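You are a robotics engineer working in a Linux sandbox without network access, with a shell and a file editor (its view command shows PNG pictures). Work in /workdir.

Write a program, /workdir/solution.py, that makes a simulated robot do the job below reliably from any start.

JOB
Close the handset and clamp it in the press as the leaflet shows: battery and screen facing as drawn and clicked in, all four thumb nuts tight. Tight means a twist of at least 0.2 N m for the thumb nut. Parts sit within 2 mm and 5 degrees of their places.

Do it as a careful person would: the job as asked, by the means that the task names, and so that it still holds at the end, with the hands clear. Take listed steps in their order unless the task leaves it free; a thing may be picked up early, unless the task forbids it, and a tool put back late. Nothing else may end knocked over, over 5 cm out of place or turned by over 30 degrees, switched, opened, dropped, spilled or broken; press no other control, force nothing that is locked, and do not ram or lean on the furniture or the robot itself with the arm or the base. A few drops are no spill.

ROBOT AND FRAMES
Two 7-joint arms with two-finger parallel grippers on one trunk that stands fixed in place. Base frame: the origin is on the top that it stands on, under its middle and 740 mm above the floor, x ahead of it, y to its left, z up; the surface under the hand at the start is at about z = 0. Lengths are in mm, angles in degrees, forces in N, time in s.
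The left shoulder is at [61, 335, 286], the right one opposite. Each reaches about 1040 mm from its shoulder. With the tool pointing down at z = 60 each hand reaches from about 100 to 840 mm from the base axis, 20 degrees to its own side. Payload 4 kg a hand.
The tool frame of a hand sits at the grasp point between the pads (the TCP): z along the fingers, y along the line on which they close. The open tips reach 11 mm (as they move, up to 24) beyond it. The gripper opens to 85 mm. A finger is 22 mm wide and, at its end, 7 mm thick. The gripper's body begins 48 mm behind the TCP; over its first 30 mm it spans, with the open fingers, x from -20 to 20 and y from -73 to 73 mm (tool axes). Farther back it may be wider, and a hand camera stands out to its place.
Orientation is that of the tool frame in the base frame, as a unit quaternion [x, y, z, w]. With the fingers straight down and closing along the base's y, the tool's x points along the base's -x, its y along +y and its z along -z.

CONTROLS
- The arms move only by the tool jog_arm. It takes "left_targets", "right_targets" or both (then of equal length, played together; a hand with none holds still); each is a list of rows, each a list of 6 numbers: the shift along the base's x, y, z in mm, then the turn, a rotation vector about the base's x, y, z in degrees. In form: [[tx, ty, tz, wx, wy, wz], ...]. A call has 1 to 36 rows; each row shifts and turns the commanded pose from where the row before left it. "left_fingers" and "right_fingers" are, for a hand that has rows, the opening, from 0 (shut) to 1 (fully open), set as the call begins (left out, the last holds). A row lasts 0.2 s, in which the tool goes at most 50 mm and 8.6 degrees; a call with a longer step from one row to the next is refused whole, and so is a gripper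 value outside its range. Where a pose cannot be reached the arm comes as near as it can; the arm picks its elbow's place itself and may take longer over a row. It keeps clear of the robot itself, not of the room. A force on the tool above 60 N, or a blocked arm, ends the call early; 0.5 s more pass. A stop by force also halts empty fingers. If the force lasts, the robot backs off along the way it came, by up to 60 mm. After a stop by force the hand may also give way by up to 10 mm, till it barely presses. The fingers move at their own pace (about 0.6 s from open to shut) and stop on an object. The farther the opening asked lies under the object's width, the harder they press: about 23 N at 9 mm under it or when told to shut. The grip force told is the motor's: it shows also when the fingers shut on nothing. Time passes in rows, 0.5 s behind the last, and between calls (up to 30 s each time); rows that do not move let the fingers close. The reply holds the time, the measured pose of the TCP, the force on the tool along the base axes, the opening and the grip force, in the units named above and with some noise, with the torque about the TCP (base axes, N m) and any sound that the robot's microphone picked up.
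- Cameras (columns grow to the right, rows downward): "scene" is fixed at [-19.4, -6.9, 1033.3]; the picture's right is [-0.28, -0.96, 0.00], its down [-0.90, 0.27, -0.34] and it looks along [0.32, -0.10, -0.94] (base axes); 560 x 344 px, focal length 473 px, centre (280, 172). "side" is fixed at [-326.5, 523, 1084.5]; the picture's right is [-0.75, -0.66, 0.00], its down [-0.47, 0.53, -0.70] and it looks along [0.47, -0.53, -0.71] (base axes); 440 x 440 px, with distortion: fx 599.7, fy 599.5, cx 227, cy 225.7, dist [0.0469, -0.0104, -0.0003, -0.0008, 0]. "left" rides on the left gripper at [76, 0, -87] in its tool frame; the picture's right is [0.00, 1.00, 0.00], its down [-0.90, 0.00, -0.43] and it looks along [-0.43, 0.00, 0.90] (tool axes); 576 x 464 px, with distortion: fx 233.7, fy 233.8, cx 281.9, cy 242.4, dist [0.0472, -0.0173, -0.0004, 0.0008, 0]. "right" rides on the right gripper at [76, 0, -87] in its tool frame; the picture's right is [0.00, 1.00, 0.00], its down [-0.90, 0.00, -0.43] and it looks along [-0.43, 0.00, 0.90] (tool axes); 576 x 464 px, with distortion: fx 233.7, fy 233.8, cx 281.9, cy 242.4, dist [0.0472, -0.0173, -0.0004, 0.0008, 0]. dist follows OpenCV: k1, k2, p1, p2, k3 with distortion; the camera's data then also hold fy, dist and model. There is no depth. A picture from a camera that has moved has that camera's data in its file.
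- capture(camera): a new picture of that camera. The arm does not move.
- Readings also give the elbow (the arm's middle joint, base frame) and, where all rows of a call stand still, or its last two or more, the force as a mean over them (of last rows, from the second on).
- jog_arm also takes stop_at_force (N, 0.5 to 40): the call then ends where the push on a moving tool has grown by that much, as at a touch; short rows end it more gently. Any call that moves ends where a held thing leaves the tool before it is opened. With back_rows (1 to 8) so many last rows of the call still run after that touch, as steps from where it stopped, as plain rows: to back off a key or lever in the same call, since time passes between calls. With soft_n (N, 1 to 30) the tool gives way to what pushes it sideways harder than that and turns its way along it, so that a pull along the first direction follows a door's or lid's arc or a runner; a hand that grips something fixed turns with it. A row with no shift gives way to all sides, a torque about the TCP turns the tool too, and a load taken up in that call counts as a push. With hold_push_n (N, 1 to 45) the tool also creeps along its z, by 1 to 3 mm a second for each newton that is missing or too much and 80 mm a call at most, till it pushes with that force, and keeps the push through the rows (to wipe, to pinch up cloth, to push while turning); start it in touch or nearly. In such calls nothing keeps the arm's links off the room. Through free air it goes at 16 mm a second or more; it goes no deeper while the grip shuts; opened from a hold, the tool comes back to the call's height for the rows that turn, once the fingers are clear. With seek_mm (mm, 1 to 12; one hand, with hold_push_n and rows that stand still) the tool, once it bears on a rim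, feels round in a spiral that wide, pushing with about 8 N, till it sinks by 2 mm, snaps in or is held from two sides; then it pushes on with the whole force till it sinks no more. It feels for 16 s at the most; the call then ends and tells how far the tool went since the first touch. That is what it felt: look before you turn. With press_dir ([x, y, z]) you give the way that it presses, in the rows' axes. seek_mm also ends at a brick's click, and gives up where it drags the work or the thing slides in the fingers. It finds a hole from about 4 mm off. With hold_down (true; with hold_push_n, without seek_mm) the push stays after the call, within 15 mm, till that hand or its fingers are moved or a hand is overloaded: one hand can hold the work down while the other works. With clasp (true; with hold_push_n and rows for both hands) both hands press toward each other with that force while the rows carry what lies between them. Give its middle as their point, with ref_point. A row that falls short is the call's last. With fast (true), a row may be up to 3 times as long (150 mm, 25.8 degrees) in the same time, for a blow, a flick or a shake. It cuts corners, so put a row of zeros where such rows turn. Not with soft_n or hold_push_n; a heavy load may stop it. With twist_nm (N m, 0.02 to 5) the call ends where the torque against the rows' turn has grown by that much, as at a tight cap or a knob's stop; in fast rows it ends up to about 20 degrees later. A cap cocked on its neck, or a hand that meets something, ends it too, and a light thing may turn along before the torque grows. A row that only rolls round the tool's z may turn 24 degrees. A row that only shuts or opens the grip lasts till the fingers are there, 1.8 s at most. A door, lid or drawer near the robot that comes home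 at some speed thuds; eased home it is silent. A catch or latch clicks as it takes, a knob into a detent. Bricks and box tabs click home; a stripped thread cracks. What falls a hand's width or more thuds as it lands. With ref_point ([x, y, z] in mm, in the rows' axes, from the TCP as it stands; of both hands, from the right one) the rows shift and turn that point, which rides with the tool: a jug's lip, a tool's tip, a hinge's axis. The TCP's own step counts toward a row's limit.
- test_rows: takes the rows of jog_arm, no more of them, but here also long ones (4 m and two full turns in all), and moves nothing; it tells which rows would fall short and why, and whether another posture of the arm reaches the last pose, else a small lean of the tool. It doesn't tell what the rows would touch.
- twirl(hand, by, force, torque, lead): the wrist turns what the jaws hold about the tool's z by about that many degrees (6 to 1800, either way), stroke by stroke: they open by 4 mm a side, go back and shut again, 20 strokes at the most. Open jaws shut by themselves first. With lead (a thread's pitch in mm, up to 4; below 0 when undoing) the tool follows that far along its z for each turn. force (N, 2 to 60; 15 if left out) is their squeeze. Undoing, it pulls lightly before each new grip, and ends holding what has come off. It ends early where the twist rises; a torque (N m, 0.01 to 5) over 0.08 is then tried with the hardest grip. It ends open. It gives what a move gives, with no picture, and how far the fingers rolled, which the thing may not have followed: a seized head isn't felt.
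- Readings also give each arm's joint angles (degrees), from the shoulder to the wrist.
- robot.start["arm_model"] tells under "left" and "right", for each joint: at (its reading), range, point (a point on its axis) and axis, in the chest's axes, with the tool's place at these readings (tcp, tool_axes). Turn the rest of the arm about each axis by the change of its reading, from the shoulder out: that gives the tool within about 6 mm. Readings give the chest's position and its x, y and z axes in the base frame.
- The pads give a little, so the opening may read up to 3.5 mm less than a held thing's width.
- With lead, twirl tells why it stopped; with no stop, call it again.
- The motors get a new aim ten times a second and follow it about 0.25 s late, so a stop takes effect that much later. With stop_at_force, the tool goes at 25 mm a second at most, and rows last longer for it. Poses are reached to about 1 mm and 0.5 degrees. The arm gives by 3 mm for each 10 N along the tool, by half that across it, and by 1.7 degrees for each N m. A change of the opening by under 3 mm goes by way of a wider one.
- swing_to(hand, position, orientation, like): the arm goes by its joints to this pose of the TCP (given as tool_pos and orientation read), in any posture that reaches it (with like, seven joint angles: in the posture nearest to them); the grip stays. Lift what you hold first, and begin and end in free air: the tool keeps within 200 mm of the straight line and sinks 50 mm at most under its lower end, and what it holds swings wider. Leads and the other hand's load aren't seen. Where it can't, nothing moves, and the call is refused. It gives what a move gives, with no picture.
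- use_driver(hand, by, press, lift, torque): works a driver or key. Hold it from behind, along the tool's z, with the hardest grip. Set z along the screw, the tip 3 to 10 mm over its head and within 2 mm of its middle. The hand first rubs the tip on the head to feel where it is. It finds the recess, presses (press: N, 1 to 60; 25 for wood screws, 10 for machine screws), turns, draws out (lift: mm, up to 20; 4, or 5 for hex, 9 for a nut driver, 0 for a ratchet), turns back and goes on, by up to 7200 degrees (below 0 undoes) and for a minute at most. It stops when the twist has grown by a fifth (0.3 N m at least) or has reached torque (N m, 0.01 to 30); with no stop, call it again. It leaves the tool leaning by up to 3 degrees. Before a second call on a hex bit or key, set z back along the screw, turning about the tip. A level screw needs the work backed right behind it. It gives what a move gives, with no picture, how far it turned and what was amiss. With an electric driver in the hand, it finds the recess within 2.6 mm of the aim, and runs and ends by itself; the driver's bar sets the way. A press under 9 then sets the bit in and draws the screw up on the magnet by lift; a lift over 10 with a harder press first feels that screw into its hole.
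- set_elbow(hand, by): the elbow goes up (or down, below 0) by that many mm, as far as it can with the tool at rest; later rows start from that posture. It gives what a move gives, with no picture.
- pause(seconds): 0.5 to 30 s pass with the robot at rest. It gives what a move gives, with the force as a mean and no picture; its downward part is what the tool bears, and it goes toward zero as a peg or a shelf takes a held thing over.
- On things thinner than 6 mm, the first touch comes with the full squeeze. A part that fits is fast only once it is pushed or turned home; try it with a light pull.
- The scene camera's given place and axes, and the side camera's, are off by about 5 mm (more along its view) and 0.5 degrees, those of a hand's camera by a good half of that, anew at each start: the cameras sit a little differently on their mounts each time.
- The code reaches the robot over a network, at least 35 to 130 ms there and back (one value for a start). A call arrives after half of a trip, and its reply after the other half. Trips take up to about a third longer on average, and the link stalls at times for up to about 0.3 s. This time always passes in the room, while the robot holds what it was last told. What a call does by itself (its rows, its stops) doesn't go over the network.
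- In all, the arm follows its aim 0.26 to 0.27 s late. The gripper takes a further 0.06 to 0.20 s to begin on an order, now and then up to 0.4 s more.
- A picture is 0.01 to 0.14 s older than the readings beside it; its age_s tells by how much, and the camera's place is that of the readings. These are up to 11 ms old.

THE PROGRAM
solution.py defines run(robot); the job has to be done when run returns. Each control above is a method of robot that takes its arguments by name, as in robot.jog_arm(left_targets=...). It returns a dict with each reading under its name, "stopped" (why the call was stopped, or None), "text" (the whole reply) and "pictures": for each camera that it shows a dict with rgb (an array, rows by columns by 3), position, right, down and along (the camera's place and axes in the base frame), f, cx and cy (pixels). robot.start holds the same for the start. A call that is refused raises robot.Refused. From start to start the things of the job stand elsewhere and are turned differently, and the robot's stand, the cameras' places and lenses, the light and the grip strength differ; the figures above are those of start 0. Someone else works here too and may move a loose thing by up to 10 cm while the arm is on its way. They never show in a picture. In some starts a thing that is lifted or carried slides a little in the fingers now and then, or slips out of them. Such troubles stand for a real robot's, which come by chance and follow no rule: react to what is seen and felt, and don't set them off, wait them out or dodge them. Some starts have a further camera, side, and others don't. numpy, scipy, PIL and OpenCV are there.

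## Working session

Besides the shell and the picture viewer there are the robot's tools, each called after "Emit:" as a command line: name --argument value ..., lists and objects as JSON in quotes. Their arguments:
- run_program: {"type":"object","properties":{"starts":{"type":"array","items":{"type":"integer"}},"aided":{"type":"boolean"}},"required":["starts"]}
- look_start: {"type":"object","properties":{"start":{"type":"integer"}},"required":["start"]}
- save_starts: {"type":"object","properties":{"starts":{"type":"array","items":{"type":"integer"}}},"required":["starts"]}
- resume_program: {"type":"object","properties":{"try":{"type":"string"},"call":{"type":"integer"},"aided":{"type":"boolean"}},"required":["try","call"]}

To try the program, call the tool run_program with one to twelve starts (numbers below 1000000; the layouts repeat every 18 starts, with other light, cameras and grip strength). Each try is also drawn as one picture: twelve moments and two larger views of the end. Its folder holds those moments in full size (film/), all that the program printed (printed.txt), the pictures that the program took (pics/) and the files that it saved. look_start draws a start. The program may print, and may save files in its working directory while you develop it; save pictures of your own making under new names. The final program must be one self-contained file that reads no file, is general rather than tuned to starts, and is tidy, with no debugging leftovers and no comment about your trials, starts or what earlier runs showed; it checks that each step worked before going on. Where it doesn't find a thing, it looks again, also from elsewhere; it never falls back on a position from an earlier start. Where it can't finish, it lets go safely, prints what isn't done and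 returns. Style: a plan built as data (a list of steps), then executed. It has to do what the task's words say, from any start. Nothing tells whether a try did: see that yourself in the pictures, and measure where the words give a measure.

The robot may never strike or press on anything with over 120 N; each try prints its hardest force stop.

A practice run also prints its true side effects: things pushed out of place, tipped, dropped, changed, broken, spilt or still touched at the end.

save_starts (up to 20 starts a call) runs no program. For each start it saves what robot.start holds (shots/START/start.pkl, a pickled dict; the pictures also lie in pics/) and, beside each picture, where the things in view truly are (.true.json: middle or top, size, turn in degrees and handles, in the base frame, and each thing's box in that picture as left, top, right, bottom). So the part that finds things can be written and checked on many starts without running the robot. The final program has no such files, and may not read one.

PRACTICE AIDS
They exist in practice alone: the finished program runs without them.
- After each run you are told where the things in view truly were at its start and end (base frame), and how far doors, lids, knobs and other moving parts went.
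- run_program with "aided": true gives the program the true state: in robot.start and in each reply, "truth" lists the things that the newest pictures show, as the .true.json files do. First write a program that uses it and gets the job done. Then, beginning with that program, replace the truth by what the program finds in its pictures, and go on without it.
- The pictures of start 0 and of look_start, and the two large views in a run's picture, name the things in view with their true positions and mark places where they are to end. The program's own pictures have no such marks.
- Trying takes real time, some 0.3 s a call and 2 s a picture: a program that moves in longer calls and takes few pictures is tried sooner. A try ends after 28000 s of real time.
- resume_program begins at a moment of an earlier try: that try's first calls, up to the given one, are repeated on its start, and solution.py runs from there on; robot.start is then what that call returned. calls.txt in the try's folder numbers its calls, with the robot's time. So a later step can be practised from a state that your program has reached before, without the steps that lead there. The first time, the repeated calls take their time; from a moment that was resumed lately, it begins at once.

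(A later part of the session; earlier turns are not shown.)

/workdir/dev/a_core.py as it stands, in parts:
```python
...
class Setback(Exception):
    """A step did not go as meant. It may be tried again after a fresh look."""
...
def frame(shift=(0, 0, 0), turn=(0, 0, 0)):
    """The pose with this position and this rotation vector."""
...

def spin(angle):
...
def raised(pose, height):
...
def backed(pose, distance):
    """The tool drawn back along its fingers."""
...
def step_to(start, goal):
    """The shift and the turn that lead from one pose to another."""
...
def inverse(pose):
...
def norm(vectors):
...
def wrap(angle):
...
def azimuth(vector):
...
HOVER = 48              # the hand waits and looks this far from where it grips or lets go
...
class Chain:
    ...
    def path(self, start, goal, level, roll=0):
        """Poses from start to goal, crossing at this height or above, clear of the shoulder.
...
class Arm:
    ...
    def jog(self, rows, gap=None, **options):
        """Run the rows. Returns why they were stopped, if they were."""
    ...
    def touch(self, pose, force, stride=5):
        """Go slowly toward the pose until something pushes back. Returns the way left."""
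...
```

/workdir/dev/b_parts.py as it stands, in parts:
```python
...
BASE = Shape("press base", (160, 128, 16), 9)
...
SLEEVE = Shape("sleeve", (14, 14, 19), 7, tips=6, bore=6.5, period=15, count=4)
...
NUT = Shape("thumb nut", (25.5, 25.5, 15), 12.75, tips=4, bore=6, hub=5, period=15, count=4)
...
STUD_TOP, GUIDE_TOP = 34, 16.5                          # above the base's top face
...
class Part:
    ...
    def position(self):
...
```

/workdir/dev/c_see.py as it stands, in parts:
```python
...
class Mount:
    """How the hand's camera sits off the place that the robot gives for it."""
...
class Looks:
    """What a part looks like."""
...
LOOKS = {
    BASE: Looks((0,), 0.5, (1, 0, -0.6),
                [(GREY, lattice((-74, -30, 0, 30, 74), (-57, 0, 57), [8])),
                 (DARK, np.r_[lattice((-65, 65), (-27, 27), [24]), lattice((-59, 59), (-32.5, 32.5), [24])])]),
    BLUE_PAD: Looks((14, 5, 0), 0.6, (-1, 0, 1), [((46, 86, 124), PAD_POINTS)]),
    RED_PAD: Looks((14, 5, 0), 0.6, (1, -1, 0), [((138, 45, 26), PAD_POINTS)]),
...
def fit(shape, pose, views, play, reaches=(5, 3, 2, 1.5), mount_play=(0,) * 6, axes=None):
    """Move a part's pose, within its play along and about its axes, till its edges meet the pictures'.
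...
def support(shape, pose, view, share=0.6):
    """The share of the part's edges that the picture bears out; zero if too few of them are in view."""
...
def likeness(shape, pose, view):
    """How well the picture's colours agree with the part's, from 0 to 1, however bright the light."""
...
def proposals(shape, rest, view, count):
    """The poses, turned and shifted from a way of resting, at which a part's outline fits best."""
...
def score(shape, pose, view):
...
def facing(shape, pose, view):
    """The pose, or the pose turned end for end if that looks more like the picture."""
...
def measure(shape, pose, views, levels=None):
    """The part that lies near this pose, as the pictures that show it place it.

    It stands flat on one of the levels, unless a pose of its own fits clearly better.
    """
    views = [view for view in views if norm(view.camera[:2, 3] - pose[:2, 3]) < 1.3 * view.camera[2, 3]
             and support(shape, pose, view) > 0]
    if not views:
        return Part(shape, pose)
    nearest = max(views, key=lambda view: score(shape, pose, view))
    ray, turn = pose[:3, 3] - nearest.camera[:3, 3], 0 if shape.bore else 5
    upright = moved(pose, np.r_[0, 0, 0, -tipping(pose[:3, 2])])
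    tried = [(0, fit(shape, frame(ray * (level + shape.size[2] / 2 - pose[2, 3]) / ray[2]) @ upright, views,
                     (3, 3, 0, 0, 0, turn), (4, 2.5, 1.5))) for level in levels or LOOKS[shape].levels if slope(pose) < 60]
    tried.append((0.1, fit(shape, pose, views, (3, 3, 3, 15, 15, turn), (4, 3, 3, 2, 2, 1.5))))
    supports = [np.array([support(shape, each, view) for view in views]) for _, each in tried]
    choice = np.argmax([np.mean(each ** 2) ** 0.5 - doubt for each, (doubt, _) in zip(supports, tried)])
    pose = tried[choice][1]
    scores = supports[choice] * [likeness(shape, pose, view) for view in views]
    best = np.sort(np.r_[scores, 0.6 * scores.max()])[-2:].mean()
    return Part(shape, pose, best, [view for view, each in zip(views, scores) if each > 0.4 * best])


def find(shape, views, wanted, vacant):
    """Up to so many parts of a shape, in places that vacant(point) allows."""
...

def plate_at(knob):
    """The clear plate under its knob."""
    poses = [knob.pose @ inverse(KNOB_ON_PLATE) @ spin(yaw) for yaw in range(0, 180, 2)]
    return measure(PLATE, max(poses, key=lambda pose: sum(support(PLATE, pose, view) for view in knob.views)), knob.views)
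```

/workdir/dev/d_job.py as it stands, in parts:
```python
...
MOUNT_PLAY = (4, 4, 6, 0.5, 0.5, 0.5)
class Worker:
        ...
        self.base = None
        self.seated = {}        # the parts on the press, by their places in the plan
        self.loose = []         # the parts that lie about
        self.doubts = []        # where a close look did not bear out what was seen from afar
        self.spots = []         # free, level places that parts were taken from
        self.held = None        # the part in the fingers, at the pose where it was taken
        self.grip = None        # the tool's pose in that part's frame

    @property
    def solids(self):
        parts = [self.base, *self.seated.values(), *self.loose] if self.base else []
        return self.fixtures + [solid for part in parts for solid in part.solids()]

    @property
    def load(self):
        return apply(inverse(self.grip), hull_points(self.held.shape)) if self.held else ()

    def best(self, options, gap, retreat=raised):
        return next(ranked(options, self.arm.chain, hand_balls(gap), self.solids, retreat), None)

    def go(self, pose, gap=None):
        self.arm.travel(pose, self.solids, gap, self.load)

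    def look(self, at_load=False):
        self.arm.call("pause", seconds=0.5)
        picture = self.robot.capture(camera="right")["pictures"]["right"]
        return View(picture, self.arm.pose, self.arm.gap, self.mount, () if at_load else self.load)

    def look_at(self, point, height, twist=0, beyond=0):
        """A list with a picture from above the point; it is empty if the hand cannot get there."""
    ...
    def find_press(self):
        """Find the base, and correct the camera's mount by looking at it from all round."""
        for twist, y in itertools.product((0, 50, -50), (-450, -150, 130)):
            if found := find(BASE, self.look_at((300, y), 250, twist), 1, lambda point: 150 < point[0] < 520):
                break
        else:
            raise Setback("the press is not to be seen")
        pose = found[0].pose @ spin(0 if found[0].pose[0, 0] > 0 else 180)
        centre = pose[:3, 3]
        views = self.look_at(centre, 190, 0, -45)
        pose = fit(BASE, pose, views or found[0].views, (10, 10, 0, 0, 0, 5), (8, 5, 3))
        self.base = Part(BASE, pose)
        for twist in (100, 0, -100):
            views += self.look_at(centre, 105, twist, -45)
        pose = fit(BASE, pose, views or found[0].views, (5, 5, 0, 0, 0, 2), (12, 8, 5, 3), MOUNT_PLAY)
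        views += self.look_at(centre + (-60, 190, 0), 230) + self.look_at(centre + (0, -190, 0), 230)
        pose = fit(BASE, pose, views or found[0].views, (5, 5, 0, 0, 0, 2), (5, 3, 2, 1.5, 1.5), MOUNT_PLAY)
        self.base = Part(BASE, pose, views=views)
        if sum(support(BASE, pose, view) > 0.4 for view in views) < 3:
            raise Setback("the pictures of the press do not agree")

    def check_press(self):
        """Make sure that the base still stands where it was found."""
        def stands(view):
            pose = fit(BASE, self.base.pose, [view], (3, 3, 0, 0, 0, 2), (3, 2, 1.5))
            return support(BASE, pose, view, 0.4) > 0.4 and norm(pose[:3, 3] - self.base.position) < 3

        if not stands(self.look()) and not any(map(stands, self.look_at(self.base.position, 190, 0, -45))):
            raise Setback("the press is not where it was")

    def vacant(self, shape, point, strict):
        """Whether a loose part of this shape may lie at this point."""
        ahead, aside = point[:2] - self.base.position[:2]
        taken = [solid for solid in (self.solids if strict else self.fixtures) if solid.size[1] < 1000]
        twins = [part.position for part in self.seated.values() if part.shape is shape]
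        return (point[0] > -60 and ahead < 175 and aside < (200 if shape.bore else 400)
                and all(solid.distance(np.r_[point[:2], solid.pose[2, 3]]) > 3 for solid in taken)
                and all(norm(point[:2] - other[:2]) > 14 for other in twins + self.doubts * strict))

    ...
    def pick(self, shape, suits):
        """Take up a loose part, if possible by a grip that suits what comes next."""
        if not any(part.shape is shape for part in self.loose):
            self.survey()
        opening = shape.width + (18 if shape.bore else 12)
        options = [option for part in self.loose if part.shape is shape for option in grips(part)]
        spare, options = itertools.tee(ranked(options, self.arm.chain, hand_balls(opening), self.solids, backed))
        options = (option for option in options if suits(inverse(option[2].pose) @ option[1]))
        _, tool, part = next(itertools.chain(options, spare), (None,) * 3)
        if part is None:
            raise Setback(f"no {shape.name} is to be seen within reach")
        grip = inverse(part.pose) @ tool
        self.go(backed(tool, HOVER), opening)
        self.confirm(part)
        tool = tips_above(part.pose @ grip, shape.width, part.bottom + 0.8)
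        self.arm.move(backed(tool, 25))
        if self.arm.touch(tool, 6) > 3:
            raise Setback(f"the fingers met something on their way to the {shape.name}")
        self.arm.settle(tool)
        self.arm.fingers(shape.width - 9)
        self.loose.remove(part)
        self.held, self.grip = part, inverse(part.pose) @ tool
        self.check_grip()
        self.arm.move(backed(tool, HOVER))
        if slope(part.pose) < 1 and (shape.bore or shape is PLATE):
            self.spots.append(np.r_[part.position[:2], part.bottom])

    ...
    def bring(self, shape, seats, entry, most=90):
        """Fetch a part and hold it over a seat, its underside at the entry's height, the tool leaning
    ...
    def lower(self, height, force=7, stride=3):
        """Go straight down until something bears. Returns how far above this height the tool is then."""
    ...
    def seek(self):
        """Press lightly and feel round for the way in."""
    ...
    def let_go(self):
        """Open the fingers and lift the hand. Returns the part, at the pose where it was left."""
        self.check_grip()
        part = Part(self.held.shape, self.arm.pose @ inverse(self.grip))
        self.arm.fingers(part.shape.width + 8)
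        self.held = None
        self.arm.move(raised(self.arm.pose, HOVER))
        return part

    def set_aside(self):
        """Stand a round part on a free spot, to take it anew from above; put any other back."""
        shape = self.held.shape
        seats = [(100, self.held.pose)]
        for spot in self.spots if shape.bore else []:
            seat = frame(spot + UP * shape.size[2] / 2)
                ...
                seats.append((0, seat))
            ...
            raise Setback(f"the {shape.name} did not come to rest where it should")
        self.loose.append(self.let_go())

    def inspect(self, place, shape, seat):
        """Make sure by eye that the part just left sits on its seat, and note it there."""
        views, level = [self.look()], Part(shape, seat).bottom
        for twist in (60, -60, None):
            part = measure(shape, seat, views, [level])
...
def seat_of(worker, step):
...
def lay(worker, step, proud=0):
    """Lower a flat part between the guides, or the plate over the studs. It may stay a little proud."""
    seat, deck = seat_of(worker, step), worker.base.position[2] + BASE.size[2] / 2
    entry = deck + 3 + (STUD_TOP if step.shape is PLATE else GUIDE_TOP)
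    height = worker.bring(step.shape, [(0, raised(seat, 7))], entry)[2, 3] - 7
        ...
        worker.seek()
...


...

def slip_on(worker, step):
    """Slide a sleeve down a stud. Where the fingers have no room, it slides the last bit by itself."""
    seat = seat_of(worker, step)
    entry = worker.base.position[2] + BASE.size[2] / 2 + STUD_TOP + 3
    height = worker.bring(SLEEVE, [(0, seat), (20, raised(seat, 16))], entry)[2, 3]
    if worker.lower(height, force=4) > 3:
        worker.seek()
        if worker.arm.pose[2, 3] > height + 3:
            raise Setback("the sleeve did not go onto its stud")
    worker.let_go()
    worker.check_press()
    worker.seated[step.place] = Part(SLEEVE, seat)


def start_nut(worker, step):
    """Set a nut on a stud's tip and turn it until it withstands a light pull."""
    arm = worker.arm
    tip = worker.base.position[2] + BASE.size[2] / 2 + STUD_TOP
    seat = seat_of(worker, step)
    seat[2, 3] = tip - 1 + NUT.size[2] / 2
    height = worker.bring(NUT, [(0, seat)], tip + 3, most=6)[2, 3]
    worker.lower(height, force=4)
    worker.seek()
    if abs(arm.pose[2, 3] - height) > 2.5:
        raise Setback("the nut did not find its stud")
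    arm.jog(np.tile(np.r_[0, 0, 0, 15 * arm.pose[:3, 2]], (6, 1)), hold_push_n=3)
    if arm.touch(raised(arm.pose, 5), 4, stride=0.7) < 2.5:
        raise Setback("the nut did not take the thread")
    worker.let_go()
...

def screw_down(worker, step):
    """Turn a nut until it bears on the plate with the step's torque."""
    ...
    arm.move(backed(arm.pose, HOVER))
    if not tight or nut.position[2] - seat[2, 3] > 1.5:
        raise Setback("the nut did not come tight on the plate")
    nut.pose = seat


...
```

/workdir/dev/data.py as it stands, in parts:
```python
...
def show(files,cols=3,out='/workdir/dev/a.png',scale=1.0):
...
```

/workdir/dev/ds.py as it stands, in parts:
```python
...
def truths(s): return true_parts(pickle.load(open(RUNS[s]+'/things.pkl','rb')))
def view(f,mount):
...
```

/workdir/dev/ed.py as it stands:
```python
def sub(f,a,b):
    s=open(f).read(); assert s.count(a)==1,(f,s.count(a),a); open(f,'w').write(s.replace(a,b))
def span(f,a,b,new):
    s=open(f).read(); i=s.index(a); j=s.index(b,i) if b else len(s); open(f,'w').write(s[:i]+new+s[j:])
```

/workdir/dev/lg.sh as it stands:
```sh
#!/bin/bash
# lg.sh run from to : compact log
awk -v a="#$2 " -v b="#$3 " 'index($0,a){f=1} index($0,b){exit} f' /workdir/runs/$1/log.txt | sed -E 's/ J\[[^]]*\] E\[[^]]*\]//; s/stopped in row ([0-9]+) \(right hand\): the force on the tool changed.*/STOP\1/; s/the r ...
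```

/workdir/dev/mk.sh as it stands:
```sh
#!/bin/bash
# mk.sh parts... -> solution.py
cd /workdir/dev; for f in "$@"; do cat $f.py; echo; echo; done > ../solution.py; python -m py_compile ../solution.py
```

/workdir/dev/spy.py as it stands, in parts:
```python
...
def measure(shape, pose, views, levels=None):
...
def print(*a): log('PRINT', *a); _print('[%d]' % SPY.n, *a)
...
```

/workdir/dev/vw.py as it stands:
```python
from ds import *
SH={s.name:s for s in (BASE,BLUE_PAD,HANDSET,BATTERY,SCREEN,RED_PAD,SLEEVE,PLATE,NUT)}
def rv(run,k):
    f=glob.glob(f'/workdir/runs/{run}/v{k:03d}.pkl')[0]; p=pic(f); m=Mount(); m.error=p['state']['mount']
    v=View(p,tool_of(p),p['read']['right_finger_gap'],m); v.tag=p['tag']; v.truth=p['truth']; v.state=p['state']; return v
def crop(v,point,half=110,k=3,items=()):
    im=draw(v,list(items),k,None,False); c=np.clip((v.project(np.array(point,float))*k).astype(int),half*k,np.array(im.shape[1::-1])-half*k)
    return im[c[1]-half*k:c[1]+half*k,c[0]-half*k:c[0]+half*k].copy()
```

```bash
cd /workdir/dev; grep -n "===\|SETBACK\|PRINT" ../runs/021_start2/log.txt | cut -c1-150 | head -20; ./lg.sh 021_start2 178 262 200
```

```text
1:=== find the press and the parts  (call 0, t 0)
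70:=== lay the blue pad on the base  (call 52, t 72)
105:=== lay the open handset on the pad  (call 78, t 133)
135:=== click the battery in  (call 100, t 154)
174:=== click the screen in  (call 128, t 189)
216:=== lay the red pad on the screen  (call 159, t 226)
245:=== put sleeve 1 on its stud  (call 180, t 249)
270:=== put sleeve 2 on its stud  (call 198, t 273)
296:PRINT put sleeve 2 on its stud: the sleeve did not go onto its stud
312:PRINT put sleeve 2 on its stud: the sleeve did not go onto its stud
331:=== put sleeve 3 on its stud  (call 242, t 344)
396:=== put sleeve 4 on its stud  (call 292, t 417)
425:=== lay the clear plate on  (call 314, t 455)
456:=== screw on nut 1  (call 337, t 480)
497:=== screw on nut 2  (call 370, t 706)
538:=== screw on nut 3  (call 403, t 918)
602:=== screw on nut 4  (call 455, t 1149)
659:=== tighten nut 1  (call 500, t 1387)
669:=== tighten nut 2  (call 509, t 1411)
676:=== tighten nut 3  (call 515, t 1430)
  #178 j2 t248/237 [344.9, -105.7, 98.7] h-0.3 tilt0.4 gap67.2 F[0 0 0] 
  #180 capture v030 inspect red pad
@   measure score 0.64 err [-0.1 -0.4  0.   0.   0.  -0. ]
@ inspect red pad off [-0.1 -0.4  0.   0.   0.  -0. ] at [ 344.6 -105.3   32. ] slope 0.0 err [-0.4 -0.3 -0.5] yaw 0.1 ttilt 0
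=== put sleeve 1 on its stud  (call 180, t 249)
  #181 j4 fing=32 t252/240 [463.9, -103.6, 76.4] h29.9 tilt0.2 gap32.2 F[ 1  0 -1] 
  #183 capture v031 confirm sleeve
@ confirm sleeve at [ 463.7 -101.5    9.5] slope 0.0 err [-1.3 -0.5  0. ] yaw 0.0 ttilt 0
  #184 j1 t254/243 [463.9, -101.1, 54.8] h29.9 tilt0.3 gap32.2 F[0 0 0] 
  #185 j5 stop=6 t255/244 [464.1, -99.6, 31.5] h30.1 tilt0.3 gap32.2 F[1 0 0] 
  #186 j1 t256/244 [464.0, -101.8, 30.7] h30.1 tilt0.3 gap32.2 F[ 0 -1  0] 
  #187 j1 fing=5 t257/245 [463.7, -101.8, 30.8] h30.2 tilt0.3 gap12.9 F[0 1 0] 
  #188 j2 t258/246 [464.5, -101.9, 78.4] h29.7 tilt0.3 gap12.9 F[0 0 1] 
  #189 j10 t261/250 [395.4, -56.4, 93.4] h105.3 tilt0.0 gap12.9 F[0 0 0] 
  #191 capture v032 gauge sleeve
@ gauge sleeve change [ 0.8 -0.   0.1 -0.  -0.   0. ] at [395.3 -55.3  73.1] slope 0.2 err [ 0.3 -0.3  0.6] yaw 0.0 ttilt 0
  #192 j1 t263/252 [396.8, -57.3, 83.3] h105.2 tilt0.0 gap12.9 F[0 0 1] 
  #193 j14 stop=4 t264/253 [397.5, -57.4, 79.9] h105.2 tilt0.2 gap12.9 F[1 0 1] STOP4
@ lower short 33.7
  #194 j3 hold=5 seek=4 pres=[0, 0, -1] t270/260 [397.5, -58.1, 46.5] h105.2 tilt0.5 gap12.9 F[0 0 1] went: [0.0, -0.8, -33.2] | stopped in row 3 (right hand): it sank and bears again, or is held from
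  #195 j1 fing=22 t271/262 [397.5, -58.0, 46.5] h105.2 tilt0.5 gap22.4 F[0 0 0] 
  #196 j2 t272/262 [398.0, -58.1, 94.6] h105.2 tilt0.5 gap22.4 F[ 0 -1  0] 
  #198 capture v033 check_press 
@ check_press 
=== put sleeve 2 on its stud  (call 198, t 273)
  #199 j17 fing=32 t278/268 [345.5, -384.1, 84.1] h-15.1 tilt0.2 gap32.5 F[-1  0  1] 
  #201 capture v034 confirm sleeve
@ confirm sleeve at [ 344.2 -384.1   14.5] slope 0.0 err [-0.8 -0.1  0. ] yaw 0.0 ttilt 0
  #202 j1 t281/271 [343.7, -384.8, 60.9] h-14.9 tilt0.0 gap32.5 F[0 1 0] 
  #203 j6 stop=6 t282/272 [344.5, -383.5, 33.9] h-14.9 tilt0.1 gap32.5 F[ 0  0 -1] 
  #204 j1 t283/272 [343.7, -384.7, 34.6] h-14.9 tilt0.1 gap32.5 F[0 0 1] 
  #205 j1 t284/273 [344.4, -384.3, 35.2] h-15.4 tilt0.4 gap32.5 F[0 0 1] 
  #206 j1 t285/274 [345.3, -383.6, 35.3] h-14.8 tilt0.3 gap32.5 F[0 0 0] 
  #207 j1 t286/274 [343.8, -384.4, 35.1] h-14.8 tilt0.4 gap32.5 F[0 0 0] 
  #208 j1 t286/274 [344.2, -383.6, 35.2] h-15.3 tilt0.4 gap32.5 F[0 0 0] 
  #209 j1 fing=5 t288/275 [344.2, -383.6, 35.2] h-15.3 tilt0.4 gap13.4 F[ 1  0 -1] 
  #210 j2 t288/276 [344.6, -383.6, 84.7] h-14.7 tilt0.3 gap13.4 F[1 0 0] 
  #211 j14 t292/281 [292.5, -152.8, 108.3] h89.8 tilt0.4 gap13.4 F[1 1 0] 
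  #213 capture v035 gauge sleeve
@ gauge sleeve change [-0.8 -0.  -0.  -0.   0.   0. ] at [ 292.3 -153.5   87.6] slope 0.4 err [ 0.3 -1.5 -0.9] yaw 0.0 ttilt 1
  #214 j1 t294/283 [290.9, -152.7, 82.3] h90.3 tilt0.4 gap13.4 F[0 0 0] 
  #215 j1 t295/284 [294.0, -152.4, 83.4] h90.3 tilt0.4 gap13.4 F[0 0 0] 
  #216 j1 t296/284 [292.7, -152.6, 83.2] h89.8 tilt0.3 gap13.4 F[0 0 0] 
  #217 j9 stop=4 t297/285 [292.9, -152.7, 79.3] h89.8 tilt0.3 gap13.4 F[0 0 0] STOP3
@ lower short 17.2
  #218 j3 hold=5 seek=4 pres=[0, 0, -1] t303/292 [293.2, -153.0, 65.4] h89.8 tilt0.5 gap13.3 F[ 0 -1  0] went: [0.2, -0.3, -13.8] | stopped in row 3 (right hand): it sank and bears again, or is held f
PRINT put sleeve 2 on its stud: the sleeve did not go onto its stud
  #219 j10 stop=10 t305/295 [293.9, -152.5, 113.5] h89.8 tilt0.5 gap13.3 F[0 0 0] 
@ recover 
  #220 j21 t310/300 [293.4, -154.6, 94.7] h-74.7 tilt0.1 gap13.3 F[0 0 0] 
  #222 capture v036 gauge sleeve
@ gauge sleeve change [ 0.6  0.   0.   0.  -0.1 -0. ] at [ 293.4 -154.4   74.1] slope 0.2 err [-0.6  0.6 -0.9] yaw 0.0 ttilt 7
  #223 j1 t312/303 [292.2, -153.5, 82.9] h-75.2 tilt0.0 gap13.3 F[0 0 0] 
  #224 j1 t313/304 [292.9, -153.4, 84.0] h-75.0 tilt0.0 gap13.3 F[0 0 0] 
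  #225 j1 t314/305 [293.1, -153.3, 82.3] h-74.6 tilt0.5 gap13.3 F[1 0 1] 
  #226 j1 t314/306 [292.6, -152.5, 83.3] h-75.0 tilt0.0 gap13.3 F[0 0 0] 
  #227 j1 t315/306 [292.9, -153.3, 83.0] h-75.2 tilt0.0 gap13.3 F[ 0  0 -1] 
  #228 j14 stop=4 t317/309 [293.0, -152.7, 64.4] h-75.0 tilt0.1 gap13.3 F[ 0  1 -1] STOP8
@ lower short 18.3
  #229 j3 hold=5 seek=4 pres=[0, 0, -1] t326/323 [293.4, -152.4, 60.1] h-74.6 tilt0.5 gap13.3 F[1 0 1] went: [0.1, 0.4, -4.1] | stopped in row 3 (right hand): it sank and bears again, or is held from 
PRINT put sleeve 2 on its stud: the sleeve did not go onto its stud
  #230 j10 stop=10 t328/326 [293.6, -153.4, 108.6] h-74.6 tilt0.5 gap13.3 F[0 0 1] 
@ recover 
  #231 j21 t333/331 [293.3, -152.5, 110.5] h89.9 tilt0.2 gap13.3 F[-1  1  0] 
  #233 capture v037 gauge sleeve
@ gauge sleeve change [-0.8 -0.  -0.  -0.  -0.   0. ] at [ 293.3 -153.4   89.8] slope 0.3 err [ 0.3 -1.4 -1.2] yaw 0.0 ttilt 6
  #234 j1 t335/333 [292.8, -151.5, 82.8] h90.3 tilt0.5 gap13.3 F[-1  0 -1] 
  #235 j1 t336/333 [293.5, -152.0, 83.3] h89.8 tilt0.3 gap13.3 F[1 0 0] 
  #236 j1 t337/334 [292.2, -152.1, 83.2] h90.3 tilt0.3 gap13.3 F[-1  0  0] 
  #237 j1 t338/335 [292.3, -152.1, 83.1] h90.3 tilt0.5 gap13.3 F[-1  0  0] 
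  #238 j9 stop=4 t340/337 [293.1, -153.4, 60.5] h90.3 tilt0.5 gap13.3 F[ 1  0 -2] STOP9
@ lower short -1.6
  #239 j1 fing=22 t342/338 [293.1, -152.3, 61.4] h90.3 tilt0.5 gap22.5 F[0 0 0] 
  #240 j2 t343/339 [291.8, -153.2, 108.6] h90.3 tilt0.6 gap22.5 F[0 0 0] 
  #242 capture v038 check_press 
@ check_press 
=== put sleeve 3 on its stud  (call 242, t 344)
  #243 j22 fing=85 t349/342 [175.7, -404.0, 231.1] h-30.1 tilt0.3 gap85.2 F[1 0 1] 
  #245 capture v039 survey 
  #246 j14 fing=85 t353/345 [172.6, -256.3, 229.7] h29.5 tilt0.4 gap85.2 F[0 1 0] 
  #248 capture v040 survey 
  #249 j5 fing=85 t357/348 [175.0, -104.9, 229.9] h60.3 tilt0.3 gap85.2 F[0 0 0] 
  #250 set_e by=300 t358/348 [175.0, -105.0, 230.0] h60.3 tilt0.3 gap85.2 F[0 1 1] 
  #252 capture v041 survey 
  #253 j5 fing=85 t360/350 [226.1, 45.4, 230.2] h59.8 tilt0.6 gap85.2 F[0 1 0] 
  #254 set_e by=300 t361/351 [226.2, 45.4, 231.1] h59.8 tilt0.3 gap85.2 F[ 0 -1 -1] 
  #256 capture v042 survey 
  #257 j5 fing=85 t364/353 [323.7, 185.3, 228.9] h60.2 tilt0.3 gap85.2 F[ 1  0 -1] 
  #259 capture v043 survey 
  #260 j5 fing=85 t367/355 [384.7, 45.9, 229.3] h45.0 tilt0.5 gap85.2 F[0 0 0] 
```

```bash
cd /workdir/dev; cat > /tmp/e1.py <<'EOF'
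from ed import *
# base: flat only
sub('c_see.py','''    tried.append((0.1, fit(shape, pose, views, (3, 3, 3, 15, 15, turn), (4, 3, 3, 2, 2, 1.5))))
''','''    if shape is not BASE:
        tried.append((0.1, fit(shape, pose, views, (3, 3, 3, 15, 15, turn), (4, 3, 3, 2, 2, 1.5))))
''')
# second view for parts seen once
sub('d_job.py','''        grip = inverse(part.pose) @ tool
        self.go(backed(tool, HOVER), opening)
''','''        grip = inverse(part.pose) @ tool
        if len(part.views) < 2:
            part.views += self.look_at(part.position, 110, -70 * np.sign(self.arm.chain.twist(tool)))
        self.go(backed(tool, HOVER), opening)
''')
span('d_job.py','    def check_press(self):','    def vacant(','''    def check_press(self):
        """Make sure that the base still stands where it was found; else find it anew."""
        def stands(view):
            pose = fit(BASE, known, [view], (3, 3, 0, 0, 0, 2), (3, 2, 1.5))
            return support(BASE, pose, view, 0.4) > 0.4 and norm(step_to(known, pose)[:3]) < 2.5

        known = self.base.pose
        if not stands(self.look()) and not any(map(stands, self.look_at(known[:3, 3], 190, 0, -45))):
            self.find_press()

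''')
sub('d_job.py','''        self.base = Part(BASE, pose)
        for twist in (100, 0, -100):''','''        self.note_press(pose)
        for twist in (100, 0, -100):''')
sub('d_job.py','''        self.base = Part(BASE, pose, views=views)
        if sum(''','''        self.note_press(pose, views)
        if sum(''')
sub('d_job.py','''    def check_press(self):''','''    def note_press(self, pose, views=()):
        """Take this as the base's pose; what sits on it goes along."""
        for part in self.seated.values():
            part.pose = pose @ inverse(self.base.pose) @ part.pose
        self.base = Part(BASE, pose, views=list(views))

    def check_press(self):''')
sub('d_job.py','''            self.let_go()
        self.loose = []

''','''            self.let_go()
        self.loose = []
        if self.base:
            self.check_press()

''')
span('d_job.py','def slip_on(','def screw_down(','''def slip_on(worker, step):
    """Slide a sleeve down a stud. Where the fingers have no room, it slides the last bit by itself."""
    seat = seat_of(worker, step)
    height = worker.bring(SLEEVE, [(0, seat), (20, raised(seat, 16))], worker.deck + STUD_TOP + 3)[2, 3]
    if worker.lower(height, force=4) > 3:
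        worker.seek()
    if worker.in_hand.bottom > worker.deck + STUD_TOP - 9:
        raise Setback("the sleeve did not go onto its stud")
    worker.let_go()
    worker.seated[step.place] = Part(SLEEVE, seat)
    worker.check_press()


def start_nut(worker, step):
    """Set a nut on a stud's tip and turn it until it withstands a light pull."""
    arm, seat = worker.arm, seat_of(worker, step)
    seat[2, 3] = worker.deck + STUD_TOP - 1 + NUT.size[2] / 2
    height = worker.bring(NUT, [(0, seat)], worker.deck + STUD_TOP + 3, most=6)[2, 3]
    worker.lower(height - 2, force=4)
    worker.seek()
    arm.jog(np.tile(np.r_[0, 0, 0, 15 * arm.pose[:3, 2]], (6, 1)), hold_push_n=3)
    if arm.touch(raised(arm.pose, 5), 4, stride=0.7) < 2.5:
        raise Setback("the nut did not take the thread")
    worker.let_go()
    worker.seated[step.place] = Part(NUT, seat)


''')
sub('d_job.py','''    if not tight or nut.position[2] - seat[2, 3] > 1.5:
        raise''','''    if not tight or nut.position[2] - seat[2, 3] > 1.5:
        nut.pose = raised(seat, 3)
        raise''')
sub('d_job.py','''    seat, deck = seat_of(worker, step), worker.base.position[2] + BASE.size[2] / 2
    entry = deck + 3 +''','''    seat = seat_of(worker, step)
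    entry = worker.deck + 3 +''')
sub('d_job.py','''    @property
    def load(self):''','''    @property
    def deck(self):
        """The height of the base's top face."""
        return self.base.position[2] + BASE.size[2] / 2

    @property
    def in_hand(self):
        """The held part at its present pose."""
        return Part(self.held.shape, self.arm.pose @ inverse(self.grip))

    @property
    def load(self):''')
sub('d_job.py','''        part = Part(self.held.shape, self.arm.pose @ inverse(self.grip))
        self.arm.fingers''','''        part = self.in_hand
        self.arm.fingers''')
EOF
python /tmp/e1.py && ./mk.sh a_core b_parts c_see d_job dbg truth spy && cat > /tmp/t.py <<'EOF'
import sys; sys.path.insert(0,'/workdir/dev')
from vw import *
for run in ('021_start0','021_start1'):
    for k in range(3):
        f=f'/workdir/runs/{run}/v{k:03d}.pkl'; v=view(f,Mount())
        F=find(BASE,[v],1,lambda p:150<p[0]<520)
        print(run,k,[(p.position,round(p.score,2)) for p in F])
EOF
python /tmp/t.py
```

```text
Traceback (most recent call last):
  File "/tmp/e1.py", line 1, in <module>
    from ed import *
ModuleNotFoundError: No module named 'ed'
python3.13: can't open file '/tmp/t.py': [Errno 2] No such file or directory
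```

```bash
cd /workdir/dev; PYTHONPATH=. python /tmp/e1.py && ./mk.sh a_core b_parts c_see d_job dbg truth spy; cat > /tmp/t.py <<'EOF'
import sys; sys.path.insert(0,'/workdir/dev')
from vw import *
for run in ('021_start0','021_start1'):
    for k in range(3):
        f=f'/workdir/runs/{run}/v{k:03d}.pkl'; v=view(f,Mount())
        F=find(BASE,[v],1,lambda p:150<p[0]<520)
        print(run,k,[(p.position,round(p.score,2)) for p in F])
EOF
python /tmp/t.py
```

```text
021_start0 0 []
021_start0 1 []
021_start0 2 []
021_start1 0 []
021_start1 1 [(array([ 297.86, -152.74,    8.  ]), np.float64(0.54))]
021_start1 2 []
```

```bash
cd /workdir/dev; cat > /tmp/t.py <<'EOF'
import sys; sys.path.insert(0,'/workdir/dev')
from vw import *
for run in ('021_start0','021_start1','021_start2','021_start7'):
    for k in range(9 if run[-1]=='0' else 3):
        f=f'/workdir/runs/{run}/v{k:03d}.pkl'; v=view(f,Mount())
        out=[]
        for pose in proposals(BASE,frame((0,0,8)),v,4):
            pose=facing(BASE,fit(BASE,pose,[v],(5,5,0,0,0,5),(4,2)),v); m=measure(BASE,pose,[v]); f2=fit(BASE,pose,[v],(5,5,6,3,3,5),(4,3,2,1.5))
            out.append('%s s%.2f l%.2f m%.2f | %.2f'%(pose[:2,3].round(),support(BASE,pose,v),likeness(BASE,pose,v),m.score,score(BASE,f2,v)))
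        print(run,k,v.tool[:3,3].round(),out[:3])
EOF
python /tmp/t.py
```

```text
021_start0 0 [ 299. -451.  250.] ['[ 276. -328.] s0.53 l0.42 m0.18 | 0.22', '[ 292. -344.] s0.49 l0.51 m0.20 | 0.25', '[ 174. -504.] s0.32 l0.34 m0.10 | 0.13']
021_start0 1 [ 302. -152.  252.] ['[ 344. -106.] s0.61 l0.91 m0.44 | 0.92', '[330. -88.] s0.53 l0.52 m0.22 | 0.31', '[360. -88.] s0.54 l0.49 m0.21 | 0.29']
021_start0 2 [299. 130. 247.] ['[267. 126.] s0.51 l0.58 m0.24 | 0.38', '[423.  66.] s0.33 l0.23 m0.11 | 0.15', '[400. 149.] s0.43 l0.34 m0.12 | 0.23']
021_start0 3 [ 302. -445.  252.] ['[ 277. -327.] s0.48 l0.50 m0.19 | 0.24', '[ 277. -272.] s0.50 l0.41 m0.16 | 0.20', '[ 293. -343.] s0.48 l0.50 m0.19 | 0.24']
021_start0 4 [ 300. -154.  248.] ['[ 344. -105.] s0.64 l0.96 m0.47 | 0.96', '[329. -87.] s0.52 l0.54 m0.22 | 0.29', '[359. -87.] s0.53 l0.58 m0.25 | 0.33']
021_start0 5 [300. 131. 250.] ['[264. 126.] s0.51 l0.58 m0.24 | 0.38', '[402. 150.] s0.58 l0.33 m0.15 | 0.24', '[422.  69.] s0.28 l0.37 m0.09 | 0.27']
021_start0 6 [ 299. -448.  252.] ['[ 274. -328.] s0.52 l0.39 m0.16 | 0.20', '[ 274. -276.] s0.53 l0.54 m0.23 | 0.28', '[ 290. -344.] s0.50 l0.50 m0.20 | 0.25']
021_start0 7 [ 301. -150.  250.] ['[ 344. -105.] s0.67 l0.85 m0.44 | 0.86', '[330. -89.] s0.56 l0.45 m0.20 | 0.28', '[360. -89.] s0.57 l0.39 m0.18 | 0.22']
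021_start0 8 [299. 131. 251.] ['[ 344. -101.] s0.67 l0.97 m0.51 | 0.89', '[269. 124.] s0.58 l0.53 m0.25 | 0.31', '[423.  68.] s0.31 l0.21 m0.06 | 0.23']
021_start1 0 [ 299. -450.  250.] ['[ 243. -394.] s0.54 l0.31 m0.14 | 0.17', '[ 227. -379.] s0.52 l0.38 m0.16 | 0.20', '[ 122. -662.] s0.38 l0.09 m0.03 | 0.04']
021_start1 1 [ 300. -148.  245.] ['[ 298. -153.] s0.71 l0.96 m0.54 | 0.94', '[286.  20.] s0.49 l0.36 m0.14 | 0.19', '[299.  21.] s0.51 l0.44 m0.18 | 0.23']
021_start1 2 [ 261. -176.  192.] ['[ 298. -153.] s0.57 l0.93 m0.43 | 0.92', '[ 280. -138.] s0.49 l0.64 m0.25 | 0.33', '[ 314. -138.] s0.51 l0.58 m0.24 | 0.29']
021_start2 0 [ 300. -450.  251.] ['[ 271. -324.] s0.56 l0.43 m0.19 | 0.24', '[ 172. -599.] s0.28 l0.13 m0.03 | 0.05', '[ 287. -339.] s0.53 l0.56 m0.23 | 0.30']
021_start2 1 [ 300. -150.  250.] ['[ 341. -104.] s0.98 l0.94 m0.74 | 0.93', '[357. -88.] s0.51 l0.45 m0.19 | 0.25', '[325. -88.] s0.50 l0.46 m0.18 | 0.25']
021_start2 2 [ 308. -135.  190.] ['[ 341. -105.] s0.98 l0.93 m0.74 | 0.93', '[325. -89.] s0.48 l0.51 m0.20 | 0.27', '[357. -89.] s0.50 l0.49 m0.19 | 0.29']
021_start7 0 [ 300. -450.  250.] ['[ 348. -408.] s0.88 l0.97 m0.68 | 0.94', '[ 333. -392.] s0.53 l0.43 m0.19 | 0.26', '[ 364. -392.] s0.55 l0.43 m0.19 | 0.22']
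021_start7 1 [ 304. -397.  191.] ['[ 349. -407.] s0.90 l0.94 m0.68 | 0.94', '[ 334. -391.] s0.56 l0.54 m0.24 | 0.33', '[ 365. -391.] s0.59 l0.53 m0.25 | 0.30']
021_start7 2 [ 337. -452.  104.] ['[ 348. -401.] s0.73 l0.91 m0.53 | 0.88', '[ 332. -384.] s0.58 l0.62 m0.29 | 0.38', '[ 414. -535.] s0.57 l0.50 m0.23 | 0.28']
```

```bash
cd /workdir/dev; cat > /tmp/e2.py <<'EOF'
from ed import *
sub('c_see.py','''    if shape is not BASE:
        tried.append((0.1,''','''    tried.append((0.1,''')
sub('c_see.py','''def plate_at(knob):''','''def base_in(view):
    """The pose of the press's base, or None if it doesn't show. The camera's mount may still be off."""
    rest = frame((0, 0, BASE.size[2] / 2))
    for pose in proposals(BASE, rest, view, 4):
        pose = fit(BASE, pose, [view], (5, 5, 6, 3, 3, 5), (4, 4, 3, 2, 1.5))
        if score(BASE, pose, view) > LOOKS[BASE].least:
            return frame(pose[:3, 3] * [1, 1, 0]) @ spin(wrap(2 * azimuth(pose[:3, 0])) / 2) @ rest
    return None


def plate_at(knob):''')
span('d_job.py','        for twist, y in itertools.product((0, 50, -50)','    def note_press(','''        for twist, y in itertools.product((0, 50, -50), (-450, -150, 130)):
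            views = self.look_at((300, y), 250, twist)
            if views and (pose := base_in(views[0])) is not None:
                break
        else:
            raise Setback("the press is not to be seen")
        centre = pose[:3, 3]
        views = self.look_at(centre, 190, 0, -45) or views
        self.note_press(fit(BASE, pose, views, (10, 10, 0, 0, 0, 5), (8, 5, 3)))
        for twist in (100, 0, -100):
            views += self.look_at(centre, 105, twist, -45)
        pose = fit(BASE, self.base.pose, views, (5, 5, 0, 0, 0, 2), (12, 8, 5, 3), MOUNT_PLAY)
        views += self.look_at(centre + (-60, 190, 0), 230) + self.look_at(centre + (0, -190, 0), 230)
        self.note_press(fit(BASE, pose, views, (5, 5, 0, 0, 0, 2), (5, 3, 2, 1.5, 1.5), MOUNT_PLAY), views)
        if sum(support(BASE, self.base.pose, view) > 0.4 for view in views) < 3:
            raise Setback("the pictures of the press do not agree")

''')
EOF
PYTHONPATH=. python /tmp/e2.py && ./mk.sh a_core b_parts c_see d_job dbg truth spy; cat > /tmp/t.py <<'EOF'
import sys; sys.path.insert(0,'/workdir/dev')
from vw import *
def sc(v):
    out=[]
    for pose in proposals(BASE,frame((0,0,8)),v,4):
        pose=fit(BASE,pose,[v],(5,5,6,3,3,5),(4,4,3,2,1.5)); out.append((score(BASE,pose,v),pose[:3,3]))
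    return out
good=[];bad=[]
for s in range(18):
    B=[p for p in truths(s) if p.shape is BASE][0]
    for v in views(s,False)[:9]:
        for c,p in sc(v): (good if norm(p[:2]-B.position[:2])<8 else bad).append((round(float(c),2),s))
print(sorted(good)[:12],len(good)); print(sorted(bad)[-8:])
for run in ('021_start7','021_start2'):
  for f in sorted(glob.glob(f'/workdir/runs/{run}/v*.pkl'))[30:]:
    v=view(f,Mount())
    if v.tag.startswith('survey'): 
        r=sc(v)
        if r and max(x[0] for x in r)>0.33: print(f[-8:-4],[(round(float(c),2),p.round()) for c,p in r if c>.33],end='; ')
EOF
python /tmp/t.py
```

```text
[(0.0, 0), (0.0, 2), (0.0, 3), (0.0, 4), (0.0, 9), (0.0, 17), (0.68, 5), (0.75, 5), (0.75, 7), (0.79, 5), (0.79, 8), (0.79, 9)] 121
[(0.46, 9), (0.47, 9), (0.48, 7), (0.49, 14), (0.5, 15), (0.51, 9), (0.53, 10), (0.55, 14)]
v038 [(0.62, array([ 349., -408.,    3.]))]; v039 [(0.72, array([ 350., -409.,    7.]))]; v040 [(0.62, array([ 350., -404.,    7.]))]; v042 [(0.5, array([ 348., -405.,    6.]))]; v043 [(0.44, array([ 348., -408.,    5.]))]; v044 [(0.38, array([ 288., -584.,   17.]))]; v045 [(0.76, array([ 349., -407.,    7.]))]; v067 [(0.39, array([ 408., -563.,    8.]))]; v070 [(0.44, array([ 350., -405.,    7.]))]; v072 [(0.45, array([ 348., -410.,    5.]))]; v075 [(0.49, array([ 349., -409.,    7.]))]; v077 [(0.38, array([ 407., -563.,    9.]))]; v078 [(0.33, array([ 348., -410.,    3.]))]; v080 [(0.44, array([ 350., -405.,    7.]))]; v082 [(0.4, array([ 348., -412.,    4.]))]; v085 [(0.49, array([ 349., -409.,    7.]))]; v041 [(0.69, array([ 344., -106.,    6.]))]; v042 [(0.75, array([ 342., -106.,    8.]))]; v044 [(0.73, array([ 341., -106.,    8.])), (0.37, array([413.,  61.,  19.]))]; v045 [(0.63, array([339., -99.,   5.]))]; v047 [(0.78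, array([ 341., -105.,    8.])), (0.37, array([264.,  52.,  -3.]))]; 
```

```bash
cd /workdir/dev; cat > /tmp/e3.py <<'EOF'
from ed import *
sub('c_see.py','BASE: Looks((0,), 0.5,','BASE: Looks((0,), 0.6,')
sub('d_job.py','''        centre = pose[:3, 3]
        views = self.look_at(centre, 190, 0, -45) or views''','''        centre, error = pose[:3, 3], self.mount.error
        views = self.look_at(centre, 190, 0, -45) or views''')
sub('d_job.py','''< 3:
            raise Setback("the pictures of the press''','''< 3:
            self.mount.error = error
            raise Setback("the pictures of the press''')
EOF
PYTHONPATH=. python /tmp/e3.py && ./mk.sh a_core b_parts c_see d_job dbg truth spy
```

```text
(no output)
```

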